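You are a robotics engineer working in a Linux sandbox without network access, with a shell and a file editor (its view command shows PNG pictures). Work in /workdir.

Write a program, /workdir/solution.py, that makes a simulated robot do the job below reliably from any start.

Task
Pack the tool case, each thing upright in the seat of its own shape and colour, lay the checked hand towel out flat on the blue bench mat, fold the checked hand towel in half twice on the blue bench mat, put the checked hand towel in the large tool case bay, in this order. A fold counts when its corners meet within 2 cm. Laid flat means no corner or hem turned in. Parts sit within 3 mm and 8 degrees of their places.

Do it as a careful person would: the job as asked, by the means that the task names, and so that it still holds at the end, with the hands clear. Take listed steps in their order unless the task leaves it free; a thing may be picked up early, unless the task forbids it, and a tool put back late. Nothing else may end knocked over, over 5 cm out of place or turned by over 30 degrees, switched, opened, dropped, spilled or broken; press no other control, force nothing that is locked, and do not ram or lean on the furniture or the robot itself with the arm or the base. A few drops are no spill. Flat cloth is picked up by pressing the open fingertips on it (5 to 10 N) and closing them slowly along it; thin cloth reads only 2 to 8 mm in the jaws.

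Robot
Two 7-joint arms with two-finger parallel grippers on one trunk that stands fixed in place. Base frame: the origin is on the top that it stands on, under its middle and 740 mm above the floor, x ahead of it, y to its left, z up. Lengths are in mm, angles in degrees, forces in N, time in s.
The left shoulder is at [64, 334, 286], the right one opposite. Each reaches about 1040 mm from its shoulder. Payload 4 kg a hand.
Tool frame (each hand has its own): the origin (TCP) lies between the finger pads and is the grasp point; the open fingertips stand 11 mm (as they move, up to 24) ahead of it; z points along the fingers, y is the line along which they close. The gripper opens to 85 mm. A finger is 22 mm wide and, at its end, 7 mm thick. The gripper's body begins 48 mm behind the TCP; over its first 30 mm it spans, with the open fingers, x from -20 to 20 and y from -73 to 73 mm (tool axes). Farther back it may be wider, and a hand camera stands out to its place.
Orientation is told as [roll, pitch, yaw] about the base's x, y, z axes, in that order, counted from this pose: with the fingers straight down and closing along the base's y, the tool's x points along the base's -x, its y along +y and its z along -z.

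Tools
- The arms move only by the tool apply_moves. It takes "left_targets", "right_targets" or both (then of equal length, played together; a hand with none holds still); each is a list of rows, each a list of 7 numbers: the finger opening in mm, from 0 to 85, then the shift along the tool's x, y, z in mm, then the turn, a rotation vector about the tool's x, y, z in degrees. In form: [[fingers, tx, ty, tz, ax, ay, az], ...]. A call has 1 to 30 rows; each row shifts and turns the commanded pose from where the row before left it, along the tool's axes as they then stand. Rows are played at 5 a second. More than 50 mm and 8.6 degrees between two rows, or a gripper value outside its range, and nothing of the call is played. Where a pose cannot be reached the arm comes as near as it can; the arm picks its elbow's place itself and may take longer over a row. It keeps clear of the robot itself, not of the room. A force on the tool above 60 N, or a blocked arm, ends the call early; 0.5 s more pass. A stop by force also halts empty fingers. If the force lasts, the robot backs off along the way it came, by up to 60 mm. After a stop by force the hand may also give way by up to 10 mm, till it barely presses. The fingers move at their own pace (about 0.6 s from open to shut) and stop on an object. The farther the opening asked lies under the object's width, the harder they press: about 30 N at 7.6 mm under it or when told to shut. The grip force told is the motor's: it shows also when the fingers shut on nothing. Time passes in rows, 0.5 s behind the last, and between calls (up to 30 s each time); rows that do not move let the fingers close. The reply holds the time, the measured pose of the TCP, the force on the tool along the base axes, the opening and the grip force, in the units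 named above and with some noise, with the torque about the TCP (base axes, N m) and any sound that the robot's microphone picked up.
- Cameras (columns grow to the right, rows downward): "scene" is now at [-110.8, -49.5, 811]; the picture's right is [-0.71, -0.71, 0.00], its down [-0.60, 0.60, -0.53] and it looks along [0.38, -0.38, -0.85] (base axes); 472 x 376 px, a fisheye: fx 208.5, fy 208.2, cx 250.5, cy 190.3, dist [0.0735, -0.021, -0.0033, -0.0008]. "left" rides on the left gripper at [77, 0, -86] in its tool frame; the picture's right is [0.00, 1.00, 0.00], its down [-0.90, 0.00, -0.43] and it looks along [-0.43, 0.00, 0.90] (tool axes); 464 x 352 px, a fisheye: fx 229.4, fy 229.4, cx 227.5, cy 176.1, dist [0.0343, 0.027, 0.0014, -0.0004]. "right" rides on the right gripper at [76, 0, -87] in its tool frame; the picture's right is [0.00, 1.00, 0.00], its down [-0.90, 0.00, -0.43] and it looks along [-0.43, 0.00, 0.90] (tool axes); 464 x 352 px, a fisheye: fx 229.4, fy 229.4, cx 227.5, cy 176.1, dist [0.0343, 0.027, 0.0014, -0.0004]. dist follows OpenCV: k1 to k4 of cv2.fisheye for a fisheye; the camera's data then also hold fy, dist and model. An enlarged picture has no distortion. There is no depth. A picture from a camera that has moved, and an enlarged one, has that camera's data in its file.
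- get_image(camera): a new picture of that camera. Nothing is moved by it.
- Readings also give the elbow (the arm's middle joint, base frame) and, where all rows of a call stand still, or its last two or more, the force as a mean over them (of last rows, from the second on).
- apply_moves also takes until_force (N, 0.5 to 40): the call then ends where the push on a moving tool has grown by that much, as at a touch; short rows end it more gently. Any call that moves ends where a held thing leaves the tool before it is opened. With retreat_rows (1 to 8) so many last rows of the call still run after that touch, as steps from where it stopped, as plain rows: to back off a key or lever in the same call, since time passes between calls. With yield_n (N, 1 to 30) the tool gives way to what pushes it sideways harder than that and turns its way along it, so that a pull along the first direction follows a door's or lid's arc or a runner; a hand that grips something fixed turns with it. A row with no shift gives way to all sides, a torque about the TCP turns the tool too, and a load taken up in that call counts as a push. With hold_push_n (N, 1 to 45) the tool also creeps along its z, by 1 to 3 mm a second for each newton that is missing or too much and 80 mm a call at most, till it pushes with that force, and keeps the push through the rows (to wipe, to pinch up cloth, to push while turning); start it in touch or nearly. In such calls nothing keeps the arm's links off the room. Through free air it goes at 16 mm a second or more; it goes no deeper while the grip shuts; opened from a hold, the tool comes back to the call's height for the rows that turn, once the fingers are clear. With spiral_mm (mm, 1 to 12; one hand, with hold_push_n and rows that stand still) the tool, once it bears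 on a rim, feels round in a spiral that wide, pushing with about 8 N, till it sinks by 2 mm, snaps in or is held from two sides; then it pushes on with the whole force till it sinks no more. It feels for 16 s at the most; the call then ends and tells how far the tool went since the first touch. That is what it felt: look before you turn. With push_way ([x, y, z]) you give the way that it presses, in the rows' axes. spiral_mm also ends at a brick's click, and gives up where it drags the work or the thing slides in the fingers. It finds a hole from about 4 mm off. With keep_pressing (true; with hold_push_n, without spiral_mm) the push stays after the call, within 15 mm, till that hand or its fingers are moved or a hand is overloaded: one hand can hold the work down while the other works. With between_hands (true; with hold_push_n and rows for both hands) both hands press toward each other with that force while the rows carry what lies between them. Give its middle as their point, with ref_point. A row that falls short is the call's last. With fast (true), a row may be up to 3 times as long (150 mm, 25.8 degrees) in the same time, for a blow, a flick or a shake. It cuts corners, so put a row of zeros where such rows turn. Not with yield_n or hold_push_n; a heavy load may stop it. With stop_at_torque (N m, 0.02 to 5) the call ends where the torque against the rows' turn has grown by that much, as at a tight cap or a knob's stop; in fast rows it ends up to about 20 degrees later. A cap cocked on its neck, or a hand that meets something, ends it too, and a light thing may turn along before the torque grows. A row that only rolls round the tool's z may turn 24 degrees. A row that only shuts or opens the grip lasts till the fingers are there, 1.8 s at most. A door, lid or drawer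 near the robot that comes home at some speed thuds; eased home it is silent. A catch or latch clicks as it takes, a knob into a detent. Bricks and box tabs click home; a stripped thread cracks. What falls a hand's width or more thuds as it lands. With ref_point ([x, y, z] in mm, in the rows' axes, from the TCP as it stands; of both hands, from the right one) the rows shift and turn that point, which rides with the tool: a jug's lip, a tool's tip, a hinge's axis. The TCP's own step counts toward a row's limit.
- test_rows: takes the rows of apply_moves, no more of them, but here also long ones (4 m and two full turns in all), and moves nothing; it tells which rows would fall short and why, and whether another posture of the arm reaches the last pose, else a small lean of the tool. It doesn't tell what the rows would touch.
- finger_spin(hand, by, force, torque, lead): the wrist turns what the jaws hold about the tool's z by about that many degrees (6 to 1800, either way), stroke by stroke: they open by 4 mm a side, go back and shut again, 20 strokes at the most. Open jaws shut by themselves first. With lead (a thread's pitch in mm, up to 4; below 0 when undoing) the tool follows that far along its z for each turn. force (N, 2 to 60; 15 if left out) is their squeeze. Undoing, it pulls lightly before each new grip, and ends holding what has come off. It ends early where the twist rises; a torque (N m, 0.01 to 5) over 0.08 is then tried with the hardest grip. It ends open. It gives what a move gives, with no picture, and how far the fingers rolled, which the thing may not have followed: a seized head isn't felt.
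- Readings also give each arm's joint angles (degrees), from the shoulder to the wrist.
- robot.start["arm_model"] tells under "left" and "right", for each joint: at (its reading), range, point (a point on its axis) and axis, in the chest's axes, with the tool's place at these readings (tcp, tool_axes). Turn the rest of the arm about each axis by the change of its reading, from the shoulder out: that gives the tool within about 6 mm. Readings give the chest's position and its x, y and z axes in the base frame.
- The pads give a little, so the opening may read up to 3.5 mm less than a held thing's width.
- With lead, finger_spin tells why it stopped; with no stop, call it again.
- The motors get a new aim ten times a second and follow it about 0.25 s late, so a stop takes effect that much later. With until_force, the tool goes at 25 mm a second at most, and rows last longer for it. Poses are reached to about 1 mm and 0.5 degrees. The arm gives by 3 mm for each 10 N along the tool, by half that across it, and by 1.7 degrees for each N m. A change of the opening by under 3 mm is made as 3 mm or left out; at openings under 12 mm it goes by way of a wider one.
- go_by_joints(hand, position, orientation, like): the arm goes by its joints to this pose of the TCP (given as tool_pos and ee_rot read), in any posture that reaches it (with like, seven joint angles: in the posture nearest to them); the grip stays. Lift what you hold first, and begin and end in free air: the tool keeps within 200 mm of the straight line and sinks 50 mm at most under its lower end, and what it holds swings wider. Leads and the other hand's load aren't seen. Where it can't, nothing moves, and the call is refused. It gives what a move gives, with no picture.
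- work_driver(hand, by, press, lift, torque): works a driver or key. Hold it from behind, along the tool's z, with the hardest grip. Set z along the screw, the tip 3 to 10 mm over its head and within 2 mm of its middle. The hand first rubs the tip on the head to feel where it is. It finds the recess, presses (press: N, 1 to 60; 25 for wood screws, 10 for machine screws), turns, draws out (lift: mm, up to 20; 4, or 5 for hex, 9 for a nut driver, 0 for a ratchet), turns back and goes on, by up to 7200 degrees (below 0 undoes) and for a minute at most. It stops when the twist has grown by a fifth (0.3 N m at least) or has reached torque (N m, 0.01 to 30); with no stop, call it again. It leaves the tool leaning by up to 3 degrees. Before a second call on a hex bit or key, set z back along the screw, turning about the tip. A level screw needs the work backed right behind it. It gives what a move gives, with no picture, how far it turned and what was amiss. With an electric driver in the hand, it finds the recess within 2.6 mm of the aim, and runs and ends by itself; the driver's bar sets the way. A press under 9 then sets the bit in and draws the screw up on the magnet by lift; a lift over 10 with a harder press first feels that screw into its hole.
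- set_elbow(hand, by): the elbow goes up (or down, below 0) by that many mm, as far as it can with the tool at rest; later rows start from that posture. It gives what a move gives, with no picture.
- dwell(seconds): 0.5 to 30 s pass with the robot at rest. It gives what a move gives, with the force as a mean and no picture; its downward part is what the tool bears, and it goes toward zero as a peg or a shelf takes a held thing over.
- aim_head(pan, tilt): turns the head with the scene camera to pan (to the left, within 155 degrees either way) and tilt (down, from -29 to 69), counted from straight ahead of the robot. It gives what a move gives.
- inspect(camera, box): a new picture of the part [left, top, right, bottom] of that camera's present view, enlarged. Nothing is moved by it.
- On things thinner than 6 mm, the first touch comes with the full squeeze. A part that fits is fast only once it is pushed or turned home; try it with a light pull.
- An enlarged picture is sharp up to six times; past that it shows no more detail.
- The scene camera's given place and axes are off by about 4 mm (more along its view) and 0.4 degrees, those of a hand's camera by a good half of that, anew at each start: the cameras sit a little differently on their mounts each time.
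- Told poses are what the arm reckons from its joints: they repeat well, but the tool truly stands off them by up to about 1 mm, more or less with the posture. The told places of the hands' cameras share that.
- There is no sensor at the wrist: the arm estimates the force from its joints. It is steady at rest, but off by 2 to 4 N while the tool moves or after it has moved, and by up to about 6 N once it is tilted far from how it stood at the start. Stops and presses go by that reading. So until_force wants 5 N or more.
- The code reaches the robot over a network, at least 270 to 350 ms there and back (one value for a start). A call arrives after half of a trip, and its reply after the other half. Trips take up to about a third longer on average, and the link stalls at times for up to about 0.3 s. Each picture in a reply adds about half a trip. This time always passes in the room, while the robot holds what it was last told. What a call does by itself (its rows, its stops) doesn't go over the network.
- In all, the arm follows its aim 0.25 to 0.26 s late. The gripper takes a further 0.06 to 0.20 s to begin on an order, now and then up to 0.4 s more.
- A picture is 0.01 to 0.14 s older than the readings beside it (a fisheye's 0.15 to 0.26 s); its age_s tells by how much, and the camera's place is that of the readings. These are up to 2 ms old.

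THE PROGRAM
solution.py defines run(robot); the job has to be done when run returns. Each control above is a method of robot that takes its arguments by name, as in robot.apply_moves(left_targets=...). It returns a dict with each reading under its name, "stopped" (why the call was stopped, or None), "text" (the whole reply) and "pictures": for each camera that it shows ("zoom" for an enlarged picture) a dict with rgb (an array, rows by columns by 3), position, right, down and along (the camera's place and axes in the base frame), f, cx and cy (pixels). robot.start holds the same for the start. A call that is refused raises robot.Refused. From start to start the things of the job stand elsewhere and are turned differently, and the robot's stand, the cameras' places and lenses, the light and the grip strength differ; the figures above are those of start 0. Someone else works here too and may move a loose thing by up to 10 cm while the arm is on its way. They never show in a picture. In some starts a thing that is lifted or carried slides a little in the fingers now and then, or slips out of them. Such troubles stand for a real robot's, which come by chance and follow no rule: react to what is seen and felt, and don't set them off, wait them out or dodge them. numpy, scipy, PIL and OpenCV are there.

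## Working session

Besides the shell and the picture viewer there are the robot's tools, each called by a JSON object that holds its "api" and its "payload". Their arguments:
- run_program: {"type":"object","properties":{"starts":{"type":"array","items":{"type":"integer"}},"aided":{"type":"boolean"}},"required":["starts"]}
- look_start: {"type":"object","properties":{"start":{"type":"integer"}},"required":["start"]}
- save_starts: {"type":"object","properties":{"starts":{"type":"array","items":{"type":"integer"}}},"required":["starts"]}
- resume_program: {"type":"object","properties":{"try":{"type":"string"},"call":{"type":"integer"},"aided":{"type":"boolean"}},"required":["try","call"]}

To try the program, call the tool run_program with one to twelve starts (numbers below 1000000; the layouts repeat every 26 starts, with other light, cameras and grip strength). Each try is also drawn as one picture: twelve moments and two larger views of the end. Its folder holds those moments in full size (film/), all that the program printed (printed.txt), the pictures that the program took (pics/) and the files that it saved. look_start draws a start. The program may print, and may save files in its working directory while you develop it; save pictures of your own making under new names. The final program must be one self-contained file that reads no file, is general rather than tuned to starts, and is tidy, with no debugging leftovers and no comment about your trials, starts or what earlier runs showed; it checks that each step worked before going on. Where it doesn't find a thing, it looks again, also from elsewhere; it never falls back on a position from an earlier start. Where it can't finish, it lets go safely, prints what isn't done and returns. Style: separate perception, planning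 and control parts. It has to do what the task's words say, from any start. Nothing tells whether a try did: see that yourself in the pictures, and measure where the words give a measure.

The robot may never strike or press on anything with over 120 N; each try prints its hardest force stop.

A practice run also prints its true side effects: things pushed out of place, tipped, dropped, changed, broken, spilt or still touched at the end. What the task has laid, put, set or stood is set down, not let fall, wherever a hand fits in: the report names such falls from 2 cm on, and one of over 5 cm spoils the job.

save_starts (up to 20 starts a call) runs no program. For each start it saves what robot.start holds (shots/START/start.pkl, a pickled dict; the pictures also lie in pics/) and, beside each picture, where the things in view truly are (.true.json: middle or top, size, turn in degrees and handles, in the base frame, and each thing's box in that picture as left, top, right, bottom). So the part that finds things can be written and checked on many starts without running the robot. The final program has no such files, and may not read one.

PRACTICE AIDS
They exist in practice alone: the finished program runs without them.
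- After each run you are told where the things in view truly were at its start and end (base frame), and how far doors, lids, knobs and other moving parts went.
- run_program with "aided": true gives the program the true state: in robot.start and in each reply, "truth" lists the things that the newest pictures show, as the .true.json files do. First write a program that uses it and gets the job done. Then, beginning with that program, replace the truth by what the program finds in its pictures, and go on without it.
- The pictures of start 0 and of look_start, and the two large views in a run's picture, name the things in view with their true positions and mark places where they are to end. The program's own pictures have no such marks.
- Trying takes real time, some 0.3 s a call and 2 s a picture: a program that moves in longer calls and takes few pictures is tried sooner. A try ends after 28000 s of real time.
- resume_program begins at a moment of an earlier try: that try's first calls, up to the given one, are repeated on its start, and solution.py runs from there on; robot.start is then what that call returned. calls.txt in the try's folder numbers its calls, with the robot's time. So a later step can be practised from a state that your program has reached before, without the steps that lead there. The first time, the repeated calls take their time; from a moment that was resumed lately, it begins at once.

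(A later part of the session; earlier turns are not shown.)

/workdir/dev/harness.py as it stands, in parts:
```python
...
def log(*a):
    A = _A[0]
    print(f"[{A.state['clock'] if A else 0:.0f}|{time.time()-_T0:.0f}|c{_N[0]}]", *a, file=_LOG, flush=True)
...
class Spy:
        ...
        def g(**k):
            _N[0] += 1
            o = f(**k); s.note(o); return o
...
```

```bash
cd /workdir; tail -qn1 runs/018*/log.txt; cat > dev/g.sh <<'EOF'
#!/bin/bash
# g.sh run pattern [from] [count]
grep -E "$2" /workdir/runs/$1/log.txt | sed -E 's/ +/ /g; s/\[ /[/g' | tail -n +${3:-1} | head -${4:-60} | cut -c1-${W:-240}
EOF
chmod +x dev/g.sh; dev/g.sh 018_start0 . 20 75
```

```text
[1079|1349|c1261] end, cpu 41.504844108
[686|487|c460] end, cpu 30.289852628
[408|317|c256] end, cpu 23.112550143
[356|282|c247] end, cpu 18.602988672
[110|88|c82] end, cpu 9.805895557
[331|258|c201] end, cpu 14.107253418
[31|25|c22] mount_error ([1.2, -0.98, -3.74, -0.56, -0.02, -0.05], [('battery', [898.0, -18.2]), ('roll', [965.8, 28.0]), ('tin', [968.3, -32.0]), ('carton', [974.2, 93.9]), ('splitter', [902.2, 28.2]), ('reel', [967.9, -80.2]), ('finder', 
[31|25|c22] fit_thing bench mat [425.6 44.7] yaw -0.5 foot 0.0 s0.42
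[31|25|c22] fit_thing tool case [839.4 12.8] yaw -0.5 foot 0.0 s0.74 TRUE [840.1 12.6 18. -0.2 0. ] err [-0.7 0.2] -0.3
[36|27|c24] go_to_look<search r [933.2 -192.2 200.4 180. 0.1 -0. 85. ] e[0.5 0.4 0.4 -0. ] w85.2 gf0.1 F[-1.6 0.4 -0.3] j[-44, 55, 5, 39, -4, 86, 2] 
[37|29|c26] view search<<module> right
[37|29|c26] find_part meter battery [927.3 -221.5] yaw 17.4 foot 0.0 s0.70 TRUE [926.2 -221.8 9. 17.8 0. ] err [1. 0.3] -0.4
[37|29|c26] find_part tape roll [857.5 -200.4] yaw 0.0 foot 0.0 s0.75 TRUE [857.7 -201.1 10. 3.8 0. ] err [-0.2 0.6] -3.8
[37|30|c26] find_part power adaptor [998. -172.3] yaw 84.8 foot 0.0 s0.84 TRUE [997.8 -171.9 23. 84.8 0. ] err [0.1 -0.4] -0.0
[41|31|c28] go_to_look<search r [767.4 -191.1 199.7 180. 0.2 -0. 85. ] e[-0.3 0.1 -0.3 -0. ] w85.2 gf0.1 F[-0.5 1.5 -0.7] j[-43, 30, 3, 87, -2, 63, 1] 
[42|33|c30] view search<<module> right
[42|33|c30] find_part tape roll [858. -200.8] yaw 0.0 foot 0.0 s0.83 TRUE [857.7 -201.1 10. 3.8 0. ] err [0.3 0.3] -3.8
[42|33|c30] find_part flux tin [679.4 -232.5] yaw 0.0 foot 0.0 s0.74 TRUE [679.4 -232.9 11. -22.2 0. ] err [-0. 0.4] 22.2
[42|33|c30] find_part fuse carton [790.6 -156.9] yaw 110.9 foot 0.0 s0.66 TRUE [790. -157. 12. 110.8 0. ] err [0.6 0. ] 0.1
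[42|33|c30] find_part aerial splitter [707. -152.1] yaw 164.6 foot 0.0 s0.78 TRUE [706.6 -152.4 14. -15.2 0. ] err [0.5 0.4] -0.2
[46|35|c32] go_to_look<search r [601.9 -190.2 200.8 180. 0.3 -0. 85. ] e[-0.8 -0.4 0.8 -0. ] w85.2 gf0.2 F[-0.1 1.8 1. ] j[-42, 10, 3, 117, -1, 53, 1] 
[47|36|c34] view search<<module> right
[47|37|c34] find_part flux tin [679.2 -233. ] yaw 0.0 foot 0.0 s0.60 TRUE [679.4 -232.9 11. -22.2 0. ] err [-0.2 -0.1] 22.2
[47|37|c34] find_part signal finder [541.6 -183.2] yaw 76.4 foot 0.0 s0.66 TRUE [541. -184.4 17. 76.8 0. ] err [0.6 1.1] -0.4
[47|37|c34] find_part aerial splitter [706.9 -152.9] yaw 164.1 foot 0.0 s0.77 TRUE [706.6 -152.4 14. -15.2 0. ] err [0.3 -0.5] -0.7
[47|37|c34] find_part power adaptor [627.6 -234.4] yaw -0.8 foot 0.0 s0.53 TRUE [997.8 -171.9 23. 84.8 0. ] err [-370.2 -62.5] -85.6
[51|39|c36] go_to_look<search r [437.2 -188.8 199.1 180. 0.2 -0. 85. ] e[-0.5 -0.4 -0.9 -0. ] w85.2 gf0.1 F[-0.6 1.6 0. ] j[-42, -13, 2, 139, 1, 53, -2] 
[52|41|c38] view search<<module> right
[52|41|c38] find_part solder reel [438.7 -187.8] yaw 0.0 foot 0.0 s0.81 TRUE [438.4 -187.5 15. -96.2 0. ] err [0.3 -0.3] -83.8
[52|41|c38] find_part signal finder [541. -184.6] yaw 76.5 foot 0.0 s0.82 TRUE [541. -184.4 17. 76.8 0. ] err [-0. -0.2] -0.3
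[52|43|c39] plan meter battery grip [927.3 -221.5 31.5 197.4 -0. -0. 40. ] -> [898. -18.2 36.5 179.5 -0. 0. 20. ] cost 0.1/0.1 seated True
[57|46|c40] approach<pack r [927.1 -222.4 115.7 197.3 -0.4 -0.1 85. ] e[-0.2 -0.9 -0.8 -0.1] w85.2 gf0.1 F[-0.7 -1. -0.8] j[-47, 57, 2, 50, -1, 74, 21] 
[59|47|c42] view approach<pack right
[59|47|c42] find_part meter battery [928. -221.7] yaw 17.1 foot 0.0 s0.73 TRUE [926.2 -221.8 9. 17.8 0. ] err [1.7 0.2] -0.7
[61|48|c43] settle<take r [927.9 -221.6 52.6 197.3 -0.3 -0.1 40. ] e[-0.1 0.1 0.1 0.2] w40.5 gf0.0 F[-1.1 0. 0.8] j[-47, 61, 2, 53, -2, 66, 21] 
[63|50|c44] take<pack r [928.6 -221.4 32. 196.8 0.2 -0.2 40. ] e[0.7 0.3 0.5 -0.3] w40.5 gf0.2 F[-0.4 0.8 0.7] j[-47, 62, 2, 54, -2, 63, 20] 
[65|51|c45] take<pack r [927.9 -222.1 32.3 197.2 0.2 0.3 20. ] e[-0. -0.4 0.8 0.1] w26.0 gf18.1 F[-0.1 0. 2.6] j[-47, 62, 2, 55, -2, 63, 21] 
[68|53|c46] take<pack r [839. -17.6 86.1 179.5 0. 0. 20. ] e[-0. 0.2 -0.4 -0. ] w26.0 gf17.6 F[0.6 -0.3 -0.1] j[-24, 50, 7, 72, -6, 59, -14] 
[69|56|c48] view aim_at_seat<pack right
[69|56|c48] fit_seat meter battery [898.1 -18.9] yaw -0.3 foot 5.0 s0.54 TRUE [836.4 -17.8 62. -0.2 0. ] err [61.6 -1.1] -0.1
[71|57|c49] lower<pack r [898.2 -19.5 85.2 179.6 -0.3 0. 20. ] e[0.2 -0.5 -0.6 -0.1] w26.0 gf17.9 F[-2.2 0.6 0.8] j[-27, 58, 7, 54, -6, 69, -12] 
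[72|58|c50] settle<lower r [898.3 -18.1 56. 179.6 0.3 -0. 20. ] e[0.2 0.8 0.5 -0.1] w26.0 gf17.2 F[-0.7 1.1 -0.1] j[-27, 59, 7, 56, -6, 64, -12] 
[73|59|c51] settle<lower r [898.2 -19.5 56.1 180.1 -0.3 -0. 20. ] e[0.1 -0.6 0.6 0.4] w26.0 gf17.7 F[-0.3 0.4 0.8] j[-27, 60, 6, 56, -6, 65, -12] 
[76|62|c52] lower<pack r [899. -19.6 37.7 179.6 0.1 -0. 20. ] e[0.9 -0.7 2.2 -0.1] w26.0 gf16.9 F[2.1 2. 2.1] j[-27, 61, 7, 57, -6, 63, -12] 
[76|62|c52] lower contact 1.2
[79|63|c53] release<pack r [898.2 -19.4 81.1 179.6 0.1 -0. 32. ] e[-0.8 0.2 -1.6 0. ] w32.5 gf0.0 F[-1.7 1. -1.1] j[-27, 58, 7, 55, -6, 68, -12] 
[80|65|c54] check<pack r [897.5 -18.5 120.6 179.6 -0.1 0.1 85. ] e[-0.5 0.5 -0.9 -0.1] w85.2 gf0.1 F[0.5 1.2 1.1] j[-27, 55, 7, 52, -6, 73, -13] 
[82|66|c56] view check<pack right
[82|66|c56] fit_thing meter battery [897.2 -19.7] yaw -1.1 foot 5.0 s0.53 TRUE [896.5 -20.2 14. -0.2 0. ] err [0.7 0.5] -0.9
[82|68|c57] plan tape roll grip [855.8 -200.8 31.2 180. 10. -0. 64. ] -> [963.7 27.3 36.2 180. 10. -0. 44. ] cost 0.1/0.2 seated True
[85|70|c58] approach<pack r [840.8 -201.5 115.6 180.1 10.1 -0.2 85. ] e[-0.2 -0.7 0.7 0.1] w85.2 gf0.1 F[-0.7 1. -0.5] j[-42, 39, 6, 89, -6, 42, 6] 
[87|71|c60] view approach<pack right
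[87|71|c60] find_part tape roll [857.7 -200.6] yaw 0.0 foot 0.0 s0.82 TRUE [857.7 -201.1 10. 3.8 0. ] err [-0. 0.4] -3.8
[89|72|c61] settle<take r [855.7 -199.7 54.3 180. 9.9 0.4 64. ] e[0.2 0.9 0.1 0. ] w64.5 gf0.2 F[-0.8 1.6 2. ] j[-43, 46, 4, 88, -7, 36, 6] 
[90|73|c62] settle<take r [856. -201.1 54. 180.1 10. -0.1 64. ] e[0.5 -0.4 -0.2 0.1] w64.5 gf0.1 F[-1.5 2.6 -0.4] j[-43, 46, 5, 88, -6, 36, 6] 
[92|74|c63] take<pack r [854.9 -200.9 30.7 180.1 9.9 -0.1 64. ] e[-0.6 -0.3 -0.5 0.1] w64.0 gf0.0 F[0. 1.3 0.9] j[-43, 48, 5, 89, -7, 33, 6] 
[93|75|c64] take<pack r [856.4 -200.1 32. 180.1 9.9 -0.1 44. ] e[0.9 0.5 0.8 0.1] w50.0 gf17.7 F[0.1 0.1 0.1] j[-43, 48, 5, 89, -7, 33, 6] 
[96|77|c65] take<pack r [902.7 26.7 76.3 179.6 10.1 -0.3 44. ] e[0.1 -0.6 0.1 -0.4] w50.0 gf17.4 F[-0.9 1.3 -0.6] j[-19, 54, 11, 66, -6, 52, -17] 
[97|79|c67] view aim_at_seat<pack right
[97|79|c67] fit_seat tape roll [965.5 28.1] yaw -0.5 foot 5.0 s0.46 TRUE [905.2 26.5 55. 3.8 0. ] err [60.3 1.6] -4.3
[99|81|c68] lower<pack r [963.5 28.2 76.4 180.1 9.9 0. 44. ] e[0.2 0.2 -0.6 0.1] w50.0 gf17.6 F[-1.4 2. 0.6] j[-22, 63, 10, 46, -7, 63, -16] 
[100|82|c69] settle<lower r [962.4 28. 55.2 180. 10.1 0.4 44. ] e[-0.9 -0. 0. 0. ] w50.0 gf16.9 F[-1.7 0.1 -0.1] j[-22, 64, 10, 48, -7, 59, -15] 
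[102|83|c70] settle<lower r [963.9 27.7 55.3 180.2 10.1 -0.1 44. ] e[0.6 -0.4 0.1 0.2] w50.0 gf17.5 F[-1.6 1.6 -0.2] j[-22, 64, 10, 47, -7, 60, -16] 
[105|85|c71] lower<pack r [964.6 27.7 44.6 180.1 10.3 -0.1 44. ] e[1.3 -0.4 9.4 0.1] w50.0 gf17.5 F[0.9 1.3 -0.1] j[-22, 64, 10, 48, -7, 58, -16] stopped in row 11 (right hand): the force on the tool changed by as much as was asked; the com
[105|85|c71] lower contact 8.4
[109|90|c72] put_by<pack r [572.6 5.4 62.4 179.6 9.5 -0.1 44. ] e[-0.5 2. 3.2 -0.4] w50.0 gf17.5 F[0. 3.3 0.1] j[5, 28, 14, 130, -4, 15, -34] 
[110|90|c73] lower<put_by r [573.4 4.1 62.3 180.1 10. 0. 44. ] e[0.4 0.7 -0.1 0.1] w50.0 gf17.5 F[0.1 0.6 -0.5] j[5, 28, 15, 131, -3, 14, -34] 
[111|91|c74] settle<lower r [573.3 3. 53.4 180.1 10.1 0. 44. ] e[0.2 -0.4 0.2 0.1] w50.0 gf17.5 F[-0.4 -0.1 -0.7] j[4, 29, 14, 131, -4, 12, -34] 
[115|94|c75] lower<put_by r [573.5 3. 34.6 180.1 10. 0. 44. ] e[0.4 -0.4 1.4 0.1] w50.0 gf17.6 F[-0.3 1.7 1.7] j[3, 32, 13, 132, -4, 8, -33] stopped in row 12 (right hand): the force on the tool changed by as much as was asked; the commande
[115|94|c75] lower contact 0.4
[117|95|c76] release<put_by r [573.8 2.7 80.2 180.1 10.1 0. 56. ] e[0.4 -0.4 0.6 0. ] w56.0 gf0.1 F[-1.4 -0.6 -0.1] j[6, 25, 16, 130, -3, 18, -34] 
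[121|97|c78] go_to_look<find_case_again r [729.4 -27.9 328.4 270.2 -0.2 -0. 56. ] e[0.4 -0.7 -1.6 0.2] w56.0 gf0.1 F[-0.1 2.1 0.8] j[-28, 24, -5, 72, 2, 84, 69] 
[122|99|c80] view find_case_again<pack right
[122|99|c80] find_large tool case [837.1 16.9] yaw 0.0 foot 0.0 s0.64 TRUE [840.1 12.6 18. -0.2 0. ] err [-3. 4.3] 0.2
[122|99|c80] fit_thing tool case [839.6 13. ] yaw -0.5 foot 0.0 s0.74 TRUE [840.1 12.6 18. -0.2 0. ] err [-0.5 0.4] -0.3
[122|100|c80] find_seats [('battery', [900.9, -22.7], 0.4), ('roll', [964.4, 27.4], 0.31), ('tin', [965.6, -31.8], 0.3), ('carton', [972.9, 93.2], 0.31), ('splitter', [899.3, 27.6], 0.41), ('reel', [968.4, -82.0], 0.3), ('finder', [906.4, 8
[122|100|c80] PRINT tape roll: it didn't go into its seat
[125|101|c81] let_go<<module> r [729.3 -27.7 328.3 270.1 -0.2 -0.1 66. ] e[0. 0. 0. 0.] w66.0 gf0.1 F[0. 1.7 0.9] j[-28, 24, -5, 72, 2, 84, 69] 
[126|102|c82] let_go<<module> r [729.4 -27.8 328.3 270.1 -0.2 -0.1 85. ] e[0.1 -0.1 0. 0. ] w84.8 gf0.1 F[-0.1 1.6 0.9] j[-28, 24, -5, 72, 2, 84, 69] 
[126|104|c83] plan flux tin grip [676.9 -232.5 35.4 180. 10. -0. 52. ] -> [965.4 -33. 40.4 180. 10. -0. 32. ] cost 0.1/0.2 seated True
[131|108|c84] approach<pack r [660.5 -231.4 118.1 179.6 10. 0.1 85. ] e[-1.6 1.1 -1. -0.4] w85.2 gf0.1 F[-0.4 0.1 0.8] j[-41, 21, 14, 124, -15, 26, 21] 
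```

```bash
cd /workdir; W=330 dev/g.sh 018_start0 "PRINT|cannot|lower |plan|stopped" 5 32; echo; W=260 dev/g.sh 018_start1 "PRINT|cannot|lower |plan|stopped" 1 30
```

```text
[82|68|c57] plan tape roll grip [855.8 -200.8 31.2 180. 10. -0. 64. ] -> [963.7 27.3 36.2 180. 10. -0. 44. ] cost 0.1/0.2 seated True
[100|82|c69] settle<lower r [962.4 28. 55.2 180. 10.1 0.4 44. ] e[-0.9 -0. 0. 0. ] w50.0 gf16.9 F[-1.7 0.1 -0.1] j[-22, 64, 10, 48, -7, 59, -15] 
[102|83|c70] settle<lower r [963.9 27.7 55.3 180.2 10.1 -0.1 44. ] e[0.6 -0.4 0.1 0.2] w50.0 gf17.5 F[-1.6 1.6 -0.2] j[-22, 64, 10, 47, -7, 60, -16] 
[105|85|c71] lower<pack r [964.6 27.7 44.6 180.1 10.3 -0.1 44. ] e[1.3 -0.4 9.4 0.1] w50.0 gf17.5 F[0.9 1.3 -0.1] j[-22, 64, 10, 48, -7, 58, -16] stopped in row 11 (right hand): the force on the tool changed by as much as was asked; the commanded pose now lies on the row's line, as far along as the tool got stopped in row 11 (ri
[105|85|c71] lower contact 8.4
[111|91|c74] settle<lower r [573.3 3. 53.4 180.1 10.1 0. 44. ] e[0.2 -0.4 0.2 0.1] w50.0 gf17.5 F[-0.4 -0.1 -0.7] j[4, 29, 14, 131, -4, 12, -34] 
[115|94|c75] lower<put_by r [573.5 3. 34.6 180.1 10. 0. 44. ] e[0.4 -0.4 1.4 0.1] w50.0 gf17.6 F[-0.3 1.7 1.7] j[3, 32, 13, 132, -4, 8, -33] stopped in row 12 (right hand): the force on the tool changed by as much as was asked; the commanded pose now lies on the row's line, as far along as the tool got stopped in row 12 (right h
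[115|94|c75] lower contact 0.4
[122|100|c80] PRINT tape roll: it didn't go into its seat
[126|104|c83] plan flux tin grip [676.9 -232.5 35.4 180. 10. -0. 52. ] -> [965.4 -33. 40.4 180. 10. -0. 32. ] cost 0.1/0.2 seated True
[146|119|c94] settle<lower r [965.8 -32.3 59.7 179.9 10.2 0.1 32. ] e[0. 0.1 0.3 -0.1] w38.0 gf17.3 F[-1.8 0.7 -0.4] j[-24, 61, 18, 53, -16, 58, -6] 
[150|121|c95] lower contact 0.5
[155|126|c100] plan fuse carton grip [788.4 -157.8 34.3 200.9 9.3 3.6 53. ] -> [971. 93.5 39.3 179.9 10. -0. 40. ] cost 1.3/2.2 seated True
[165|132|c106] PRINT fuse carton: the fingers did not close on it as they should
[169|135|c109] plan tape roll grip [573. 3.4 34.2 180. 10. -0. 64. ] -> [963.2 27.6 36.2 180. 10. -0. 44. ] cost 0.2/0.3 seated True
[243|187|c169] cannot go_to_look<search [[280, 136, 200, 180, 0, 0, 85]] right hand would fall short: row 2 (row 2: the arm would meet the other arm; short by 40.0 mm and 0.0 degrees; no clear posture reaches the last pose from here; it does with the tool turned by [11.0, -11.0, 0.0] degrees about the base axes)
[243|187|c170] cannot go_to_look<search [[272, -187, 200, 180, 24, -42, 85]] right hand would fall short: row 2 (row 2: the arm would meet the robot's body; short by 108.0 mm and 8.0 degrees; no clear posture reaches the last pose from here)
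[243|188|c171] cannot go_to_look<search [[276, 264, 200, 180, 0, 0, 85]] right hand would fall short: row 2 (row 2: the arm would meet the other arm; short by 99.0 mm and 0.0 degrees; no clear posture reaches the last pose from here; it does with the tool turned by [-15.0, 0.0, 0.0] degrees about the base axes)
[279|213|c196] cannot plan<approach [[559, 3, 118, 180, 10, 0, 64], [574, 3, 34, 180, 10, 0, 64], [574, 3, 76, 180, 10, 0, 44]] right hand would fall short: row 1, 2, 3, 4, 5, 6, 7 (row 1: the arm would meet the other arm; short by 183.0 mm and 3.0 degrees; another posture of the arm reaches the last pose)
[279|214|c197] cannot plan<approach [[560, -1, 118, 195, 10, 3, 64], [574, 3, 34, 195, 10, 3, 64], [574, 3, 76, 195, 10, 3, 44]] right hand would fall short: row 1, 2, 3, 4, 5, 6, 7 (row 1: the arm would meet the other arm; short by 184.0 mm and 6.0 degrees; another posture of the arm reaches the last pose)
[279|215|c198] cannot plan<approach [[562, -5, 118, 210, 9, 5, 64], [574, 2, 34, 210, 9, 5, 64], [574, 2, 76, 210, 9, 5, 44]] right hand would fall short: row 1, 2, 3, 4, 5, 6, 7, 8 (row 1: the arm would meet the other arm; short by 187.0 mm and 12.0 degrees; another posture of the arm reaches the last pose)
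[279|216|c199] cannot plan<approach [[564, -9, 118, 225, 7, 7, 64], [575, 2, 34, 225, 7, 7, 64], [575, 2, 76, 225, 7, 7, 44]] right hand would fall short: row 1, 2, 3, 4, 5, 6, 7, 8 (row 1: the arm would meet the other arm; short by 190.0 mm and 16.0 degrees; another posture of the arm reaches the last pose)
[279|217|c200] cannot plan<approach [[562, -5, 118, 210, 9, 5, 64], [574, 2, 34, 210, 9, 5, 64], [574, 2, 76, 210, 9, 5, 44]] right hand would fall short: row 1, 2, 3, 4, 5, 6, 7 (row 1: the arm would meet the other arm; short by 187.0 mm and 12.0 degrees; another posture of the arm reaches the last pose)
[279|218|c201] cannot plan<approach [[559, 3, 118, 180, 10, 0, 64], [574, 3, 34, 180, 10, 0, 64], [574, 3, 76, 180, 10, 0, 44]] right hand would fall short: row 1, 2, 3, 4, 5, 6, 7, 8 (row 1: the arm would meet the other arm; short by 183.0 mm and 3.0 degrees; another posture of the arm reaches the last pose)
[279|219|c202] cannot plan<approach [[560, -1, 118, 195, 10, 3, 64], [574, 3, 34, 195, 10, 3, 64], [574, 3, 76, 195, 10, 3, 44]] right hand would fall short: row 1, 2, 3, 4, 5, 6, 7, 8 (row 1: the arm would meet the other arm; short by 184.0 mm and 6.0 degrees; another posture of the arm reaches the last pose)
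[279|220|c203] cannot plan<approach [[568, -11, 118, 240, 5, 9, 64], [575, 1, 34, 240, 5, 9, 64], [575, 1, 76, 240, 5, 9, 44]] right hand would fall short: row 1, 2, 3, 4, 5, 6, 7, 8, 9 (row 1: the arm would meet the other arm; short by 193.0 mm and 21.0 degrees; another posture of the arm reaches the last pose)
[279|221|c204] cannot plan<approach [[576, 3, 118, 210, 0, 0, 64], [576, 3, 33, 210, 0, 0, 64], [576, 3, 52, 210, 0, 0, 44]] right hand would fall short: row 1, 2, 3, 4, 5, 6, 7 (row 1: the arm would meet the other arm; short by 197.0 mm and 11.0 degrees; another posture of the arm reaches the last pose)
[279|221|c205] cannot plan<approach [[576, 3, 118, 225, 0, 0, 64], [576, 3, 33, 225, 0, 0, 64], [576, 3, 52, 225, 0, 0, 44]] right hand would fall short: row 1, 2, 3, 4, 5, 6, 7 (row 1: the arm would meet the other arm; short by 197.0 mm and 16.0 degrees; another posture of the arm reaches the last pose)
[279|222|c206] cannot plan<approach [[576, 3, 118, 210, 0, 0, 64], [576, 3, 33, 210, 0, 0, 64], [576, 3, 52, 210, 0, 0, 44]] right hand would fall short: row 1, 2, 3, 4, 5, 6, 7 (row 1: the arm would meet the other arm; short by 197.0 mm and 11.0 degrees; another posture of the arm reaches the last pose)
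[279|223|c207] cannot plan<approach [[576, 3, 118, 225, 0, 0, 64], [576, 3, 33, 225, 0, 0, 64], [576, 3, 52, 225, 0, 0, 44]] right hand would fall short: row 1, 2, 3, 4, 5, 6, 7 (row 1: the arm would meet the other arm; short by 197.0 mm and 16.0 degrees; another posture of the arm reaches the last pose)
[279|223|c208] cannot plan<approach [[576, 3, 118, 195, 0, 0, 64], [576, 3, 33, 195, 0, 0, 64], [576, 3, 52, 195, 0, 0, 44]] right hand would fall short: row 1, 2, 3, 4, 5, 6, 7 (row 1: the arm would meet the other arm; short by 197.0 mm and 5.0 degrees; another posture of the arm reaches the last pose)
[279|224|c209] cannot plan<approach [[576, 3, 118, 210, 0, 0, 64], [576, 3, 33, 210, 0, 0, 64], [576, 3, 52, 210, 0, 0, 44]] right hand would fall short: row 1, 2, 3, 4, 5, 6, 7 (row 1: the arm would meet the other arm; short by 197.0 mm and 11.0 degrees; another posture of the arm reaches the last pose)

[52|42|c39] cannot go_to_look<search [[274, -190, 200, 180, 6, -48, 85]] right hand would fall short: row 1, 2 (row 1: the arm would meet the robot's body; short by 31.0 mm and 9.0 degrees; no clear posture reaches the last pose from here)
[52|43|c40] cannot go_to_look<search [[109, -190, 200, 180, 0, 0, 85]] right hand would fall short: row 1 (row 1: the arm would meet the robot's body; short by 275.0 mm and 0.0 degrees; another posture of the arm reaches the last pose)
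[94|78|c73] cannot go_to_look<search [[279, 133, 200, 180, 0, 0, 85]] right hand would fall short: row 1 (row 1: the arm would meet the other arm; short by 40.0 mm and 0.0 degrees; no clear posture reaches the last pose from here; it does with the tool turned 
[94|79|c74] cannot go_to_look<search [[114, 133, 200, 180, 0, 0, 85]] right hand would fall short: row 1 (row 1: the arm would meet the other arm; short by 205.0 mm and 0.0 degrees; another posture of the arm reaches the last pose)
[116|97|c91] cannot go_to_look<search [[274, 261, 200, 180, 0, 0, 85]] right hand would fall short: row 1 (row 1: the arm would meet the other arm; short by 102.0 mm and 0.0 degrees; no clear posture reaches the last pose from here; it does with the tool turne
[116|97|c92] cannot go_to_look<search [[109, 261, 200, 180, 0, 0, 85]] right hand would fall short: row 1 (row 1: the arm would meet the other arm; short by 268.0 mm and 0.0 degrees; another posture of the arm reaches the last pose)
[116|98|c93] plan meter battery grip [913. -204.9 33. 266.2 0.7 10. 40. ] -> [894.6 -20.2 38. 179.8 10. -0. 20. ] cost 0.3/0.7 seated True
[139|117|c104] settle<lower r [895.2 -20.2 56.9 179.6 10.1 0. 20. ] e[0.4 -0.2 -0.1 -0.1] w26.1 gf25.2 F[1.6 -1.8 0.1] j[-46, 59, -38, 71, 45, 54, -45] 
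[142|119|c105] lower contact 1.6
[147|125|c110] plan tape roll grip [802.4 -169.1 31.2 195. 9.7 2.6 64. ] -> [962.9 26.2 36.2 195. 9.7 2.6 44. ] cost 0.1/0.2 seated True
[165|137|c121] settle<lower r [962.9 26. 56.4 195.1 9.8 2.5 44. ] e[0.6 0.4 1.2 0.1] w48.8 gf24.3 F[1.8 -2.2 -0.2] j[-40, 69, -42, 47, 44, 65, -21] 
[168|139|c122] lower contact 0.7
[173|145|c127] plan flux tin grip [514. -183.8 35.4 75. -2.6 -9.7 52. ] -> [964.9 -33.6 40.4 180. 10. 0. 32. ] cost 0.8/1.2 seated True
[185|151|c132] take<pack r [514.5 -183.3 43. 75. -2.3 -9.8 52. ] e[0.9 0.1 7.6 0. ] w52.3 gf0.3 F[2.3 -1.2 2.1] j[-36, 29, -6, 140, 37, 20, -155] stopped in row 7 (right hand): the force on the tool changed by as much as was asked; the commanded pose now lies 
[185|151|c132] PRINT flux tin: the fingers came down on something
[188|153|c135] plan fuse carton grip [643.7 -180.1 34.3 115.2 4.3 -9.1 60. ] -> [970.1 92. 39.3 179.8 10. -0. 40. ] cost 0.6/1.6 seated True
[197|159|c140] take<pack r [645.4 -180.6 41.5 115.1 4.2 -9.3 60. ] e[1. -0.5 7.2 0.3] w60.8 gf0.6 F[0.8 -1.8 2.4] j[-45, 35, -14, 123, 43, 27, -116] stopped in row 7 (right hand): the force on the tool changed by as much as was asked; the commanded pose now li
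[197|159|c140] PRINT fuse carton: the fingers came down on something
[200|162|c143] plan aerial splitter grip [721.8 -170.9 31.2 236.4 -0. -0. 44. ] -> [576.4 3.5 34.2 180. -0. 0. 24. ] cost 0.1/3.4 seated False
[218|174|c152] settle<lower r [575.5 4.6 52.5 180.2 -0. 0.1 24. ] e[-0.9 1.2 -0.7 0.2] w30.0 gf24.8 F[1.3 -1.4 0.5] j[-38, 38, -37, 121, 41, 34, -73] 
[219|175|c153] settle<lower r [577.1 2.9 54. 179.6 0. 0. 24. ] e[0.7 -0.6 0.8 -0.4] w30.0 gf24.9 F[0.5 -0.6 -0.8] j[-38, 38, -37, 121, 41, 34, -73] 
[220|176|c154] settle<lower r [576.7 4.1 52.9 180.2 0. 0. 24. ] e[0.3 0.6 -0.3 0.2] w30.0 gf24.7 F[0.8 -1.9 -1. ] j[-38, 38, -37, 121, 41, 34, -73] 
[223|178|c155] lower<pack r [576.5 2.1 35.2 179.7 -0.1 -0.1 24. ] e[0.1 -1.4 2. -0.3] w30.0 gf25.1 F[-0.4 -1.4 1.5] j[-37, 40, -34, 122, 44, 32, -76] stopped in row 11 (right hand): the force on the tool changed by as much as was asked; the commanded pose now 
[223|178|c155] lower contact 1.0
[225|180|c157] plan flux tin grip [513.6 -183.4 35.4 75. -2.6 -9.7 52. ] -> [964.9 -33.6 40.4 180. 10. 0. 32. ] cost 0.8/1.2 seated True
[236|186|c162] take<pack r [513.8 -183.3 43.1 75. -2.3 -9.8 52. ] e[0.2 0.3 7.7 0. ] w52.3 gf0.7 F[1.2 -2.2 2.8] j[-32, 28, -1, 141, 32, 18, -150] stopped in row 7 (right hand): the force on the tool changed by as much as was asked; the commanded pose now lies
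[236|186|c162] PRINT flux tin: the fingers came down on something
[239|190|c165] plan solder reel grip [438.4 -176.4 36.8 195. -19.3 -5.2 42. ] -> [965.9 -76.7 41.8 285. 5.2 -19.3 22. ] cost 0.5/1.4 seated True
[262|205|c176] settle<lower r [966.4 -77.4 60.7 284.8 5.4 -19. 22. ] e[0.5 0. -0.1 -0.2] w28.1 gf24.4 F[1.9 -1.1 -0.2] j[-37, 75, -45, 34, 63, 86, 71] 
[265|207|c177] lower contact 0.5
```

```bash
cd /workdir; W=300 dev/g.sh 018_start1 "mount_error|find_seats|fit_thing (tool|bench)" 1 30; W=220 dev/g.sh 018_start1 "c12[7-9]|c13[0-2]\]|c13[5-9]|c140\]" ; grep -h mount_error runs/018*/log.txt | cut -c1-80;  W=220 dev/g.sh 018_start1 "go_to_look" 1 22
```

```text
[1|2|c2] fit_thing bench mat [339.1 -263.5] yaw 135.3 foot 0.0 s0.50
[10|9|c6] find_seats [('battery', [897.0, -19.9], 0.37), ('roll', [963.5, 25.7], 0.31), ('tin', [968.0, -35.1], 0.29), ('carton', [972.2, 90.5], 0.3), ('splitter', [899.1, 25.0], 0.42), ('reel', [967.9, -83.7], 0.29), ('finder', [905.6, 84.6], 0.3), ('adaptor', [898.6, -73.1], 0.36)]
[16|13|c10] find_seats [('battery', [899.0, -21.9], 0.5), ('roll', [966.3, 24.3], 0.42), ('tin', [969.0, -34.9], 0.48), ('carton', [974.6, 90.1], 0.43), ('splitter', [893.2, -78.5], 0.28), ('reel', [968.7, -82.4], 0.41), ('finder', [906.8, 84.3], 0.47), ('adaptor', [900.8, -73.1], 0.48)]
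[21|17|c14] find_seats [('roll', [963.0, 24.8], 0.41), ('carton', [971.1, 90.0], 0.48), ('splitter', [898.5, 25.0], 0.55), ('finder', [903.8, 84.5], 0.48)]
[25|20|c18] find_seats [('battery', [895.9, -21.8], 0.5), ('tin', [965.3, -35.3], 0.45), ('splitter', [878.8, -80.2], 0.3), ('reel', [965.0, -83.0], 0.49), ('adaptor', [897.6, -73.5], 0.52)]
[31|25|c22] find_seats [('battery', [895.8, -17.8], 0.5), ('roll', [963.2, 28.3], 0.4), ('tin', [965.8, -31.1], 0.47), ('carton', [971.3, 93.5], 0.39), ('splitter', [898.0, 28.2], 0.54), ('reel', [965.4, -79.2], 0.49), ('finder', [903.1, 87.8], 0.4), ('adaptor', [897.7, -69.6], 0.54)]
[31|25|c22] mount_error ([-2.61, -0.93, -1.99, 0.13, 0.25, -0.11], [('battery', [897.3, -20.2]), ('roll', [964.8, 26.7]), ('tin', [967.7, -33.2]), ('carton', [972.8, 92.5]), ('splitter', [895.6, -25.3]), ('reel', [967.5, -81.4]), ('finder', [904.7, 86.5]), ('adaptor', [899.4, -72.0])])
[31|25|c22] fit_thing bench mat [426.4 43.4] yaw 0.0 foot 0.0 s0.42
[31|25|c22] fit_thing tool case [839.3 13. ] yaw -0.2 foot 0.0 s0.74 TRUE [840.1 11.2 18. -0.3 0. ] err [-0.8 1.7] 0.1
[173|145|c127] plan flux tin grip [514. -183.8 35.4 75. -2.6 -9.7 52. ] -> [964.9 -33.6 40.4 180. 10. 0. 32. ] cost 0.8/1.2 seated True
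[179|147|c128] approach<pack r [517.9 -170.4 121.1 74.9 -2.7 -9.3 85. ] e[0.1 -0.9 2. -0.1] w84.6 gf0.0 F[3.3 0.3 0. ] j[-44, 15, -18, 134, 20, 39, -140] 
[180|148|c130] view approach<pack right
[180|148|c130] find_part flux tin [512.9 -185.8] yaw 0.0 foot 0.0 s0.84 TRUE [513.1 -185.8 11. 182.7 0. ] err [-0.2 -0. ] -2.7
[182|149|c131] settle<take r [513. -183.2 60.8 75. -2.6 -9.8 52. ] e[-0.6 0.1 -0.6 0. ] w52.3 gf0.1 F[1.9 -0.4 0.3] j[-39, 25, -10, 140, 33, 24, -152] 
[185|151|c132] take<pack r [514.5 -183.3 43. 75. -2.3 -9.8 52. ] e[0.9 0.1 7.6 0. ] w52.3 gf0.3 F[2.3 -1.2 2.1] j[-36, 29, -6, 140, 37, 20, -155] stopped in row 7 (right hand): the force on the tool changed by as much as
[185|151|c132] PRINT flux tin: the fingers came down on something
[188|153|c135] plan fuse carton grip [643.7 -180.1 34.3 115.2 4.3 -9.1 60. ] -> [970.1 92. 39.3 179.8 10. -0. 40. ] cost 0.6/1.6 seated True
[191|154|c136] approach<pack r [637.6 -166.3 118.2 115.2 3.8 -9.2 85. ] e[0.2 0.5 0.2 -0. ] w85.0 gf0.0 F[-0.4 -1.4 0.1] j[-51, 25, -24, 120, 32, 40, -105] 
[192|156|c138] view approach<pack right
[192|156|c138] find_part fuse carton [645.4 -182.2] yaw 24.8 foot 0.0 s0.73 TRUE [646.1 -182.2 12. 204.7 0. ] err [-0.7 0. ] 0.1
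[194|158|c139] settle<take r [644.3 -179.6 61.8 115.1 4.3 -9.1 60. ] e[-0.1 0.5 -0.5 0.3] w60.8 gf0.1 F[1.4 -1.3 -0.2] j[-48, 32, -18, 123, 41, 30, -113] 
[197|159|c140] take<pack r [645.4 -180.6 41.5 115.1 4.2 -9.3 60. ] e[1. -0.5 7.2 0.3] w60.8 gf0.6 F[0.8 -1.8 2.4] j[-45, 35, -14, 123, 43, 27, -116] stopped in row 7 (right hand): the force on the tool changed by as much
[197|159|c140] PRINT fuse carton: the fingers came down on something
[31|25|c22]   mount_error ([1.2, -0.98, -3.74, -0.56, -0.02, -0.05], [('battery'
[31|25|c22]   mount_error ([-2.61, -0.93, -1.99, 0.13, 0.25, -0.11], [('battery'
[32|31|c22]   mount_error ([-1.62, 0.03, 2.08, 0.03, 0.07, -0.04], [('battery', 
[30|24|c22]   mount_error ([1.35, 1.88, -1.28, -0.26, 0.37, -0.06], [('battery',
[32|24|c22]   mount_error ([0.74, -1.17, 10.14, 0.05, -0.28, -0.11], [('battery'
[31|26|c22]   mount_error ([1.88, 3.69, -4.61, 0.06, -0.01, 0.48], [('battery', 
[9|6|c4] go_to_look<find_case r [726.1 -23.8 328.8 270.1 0.1 0.2 85. ] e[-0.3 -0.1 -1.2 0.1] w85.0 gf0.1 F[1.1 -2.1 -0.4] j[-40, 26, -26, 72, 11, 85, 61] 
[14|11|c8] go_to_look<find_case r [933.3 2.3 149.2 270. -0.5 -0.3 85. ] e[-0.7 0.5 -0.8 0. ] w85.0 gf0.0 F[0.5 -1.1 -1. ] j[-32, 64, -19, 29, 17, 88, 69] 
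[20|15|c12] go_to_look<find_case r [909.4 61.7 108.8 189.8 0.1 -0.1 85. ] e[0.4 -0.1 -1.2 -0.2] w85.0 gf0.0 F[1.9 -1.2 1.8] j[-25, 63, -8, 38, 8, 79, -15] 
[24|18|c16] go_to_look<find_case r [908.8 -58.5 110.1 169.9 0.3 0.4 85. ] e[-0.1 -0.2 0.1 -0.1] w85.0 gf0.1 F[2.3 -1.1 0.7] j[-35, 56, -5, 53, 4, 71, -24] 
[30|23|c20] go_to_look<find_case r [933.7 2.1 150. 90.2 -0. 0.1 85. ] e[-0.3 0.4 0. 0.2] w85.0 gf0.0 F[1.7 -1.3 0. ] j[-26, 62, 11, 32, -10, 87, -103] 
[36|27|c24] go_to_look<search r [934.6 -189.9 200.5 180. 0. 0. 85. ] e[0.2 -0.4 0.5 0. ] w85.0 gf0.2 F[0.3 0.3 0.1] j[-46, 55, -4, 37, 3, 87, -1] 
[41|32|c28] go_to_look<search r [770.1 -189.7 200.6 179.9 -0. -0.1 85. ] e[0.8 -0.2 0.6 -0.1] w85.0 gf0.0 F[0.8 -0.6 0.1] j[-49, 31, -7, 86, 4, 64, -4] 
[46|35|c32] go_to_look<search r [603.4 -189.6 200.3 179.8 0.2 -0.1 85. ] e[-1. -0. 0.3 -0.2] w85.0 gf0.0 F[1.6 -0.4 0.5] j[-51, 11, -7, 116, 2, 53, -3] 
[50|40|c36] go_to_look<search r [439.3 -190.3 200.5 180.3 0.1 -0.1 85. ] e[-0.1 -0.8 0.5 0.3] w85.0 gf0.1 F[2. -0.8 0.5] j[-54, -12, -8, 138, -2, 53, 3] 
[52|42|c39] cannot go_to_look<search [[274, -190, 200, 180, 6, -48, 85]] right hand would fall short: row 1, 2 (row 1: the arm would meet the robot's body; short by 31.0 mm and 9.0 degrees; no clear posture reaches the l
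[52|43|c40] cannot go_to_look<search [[109, -190, 200, 180, 0, 0, 85]] right hand would fall short: row 1 (row 1: the arm would meet the robot's body; short by 275.0 mm and 0.0 degrees; another posture of the arm reaches
[57|45|c42] go_to_look<search r [773.7 -26.5 202.4 180.2 0.1 0.2 85. ] e[-0.7 -0. 2.4 0.2] w85.0 gf0.1 F[0.2 -0.5 -0.3] j[-35, 35, -14, 78, 9, 67, -25] 
[62|49|c46] go_to_look<search r [609.4 -25.6 199.1 179.7 -0.2 0.2 85. ] e[0.1 0.9 -0.9 -0.3] w85.0 gf0.0 F[2.2 -2.2 0.8] j[-31, 17, -16, 108, 5, 55, -32] 
[67|53|c50] go_to_look<search r [443.9 -27.4 199.8 180.2 0.5 0.1 85. ] e[-0.5 -0.8 -0.2 0.2] w85.0 gf0.1 F[2.2 -0.6 1. ] j[-23, -1, -22, 130, 0, 51, -44] 
[71|58|c54] go_to_look<search r [279.5 -27.1 199.3 180. 0.6 -0.2 85. ] e[0.2 -0.5 -0.7 0. ] w85.0 gf0.1 F[3.4 -1.9 0.4] j[-15, -17, -43, 138, -13, 56, -64] 
[75|61|c58] go_to_look<search r [113.6 -27.2 200.2 180. 0.3 -0.1 85. ] e[-0.7 -0.7 0.2 0. ] w85.0 gf0.2 F[3. -2.1 0.2] j[-14, -28, -73, 129, -30, 63, -88] 
[83|67|c62] go_to_look<search r [774.3 133.5 198.3 180.1 -0.2 -0. 85. ] e[-0.1 0. -1.7 0.1] w85.0 gf0.1 F[1.2 -2.3 0.4] j[-28, 49, -38, 60, 28, 79, -49] 
[88|71|c66] go_to_look<search r [609.3 133.6 200.2 180. -0.1 -0. 85. ] e[-0. 0.1 0.2 0. ] w85.0 gf0.0 F[1.6 -0.6 -0.4] j[-27, 33, -42, 90, 24, 65, -65] 
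[92|75|c70] go_to_look<search r [444.1 133.8 199.3 180. 0.2 0. 85. ] e[-0.2 0.4 -0.7 0. ] w85.0 gf0.0 F[2.3 -2.3 0.9] j[-17, 22, -46, 109, 19, 57, -82] 
[94|78|c73] cannot go_to_look<search [[279, 133, 200, 180, 0, 0, 85]] right hand would fall short: row 1 (row 1: the arm would meet the other arm; short by 40.0 mm and 0.0 degrees; no clear posture reaches the last pose 
[94|79|c74] cannot go_to_look<search [[114, 133, 200, 180, 0, 0, 85]] right hand would fall short: row 1 (row 1: the arm would meet the other arm; short by 205.0 mm and 0.0 degrees; another posture of the arm reaches the
[100|81|c76] go_to_look<search r [934.4 260.2 202.9 180. 19.9 13.5 85. ] e[0.1 -1.3 2.9 -0. ] w85.0 gf0.1 F[-1.2 -0.3 -0.6] j[-18, 62, -35, 34, 35, 66, -46] 
```

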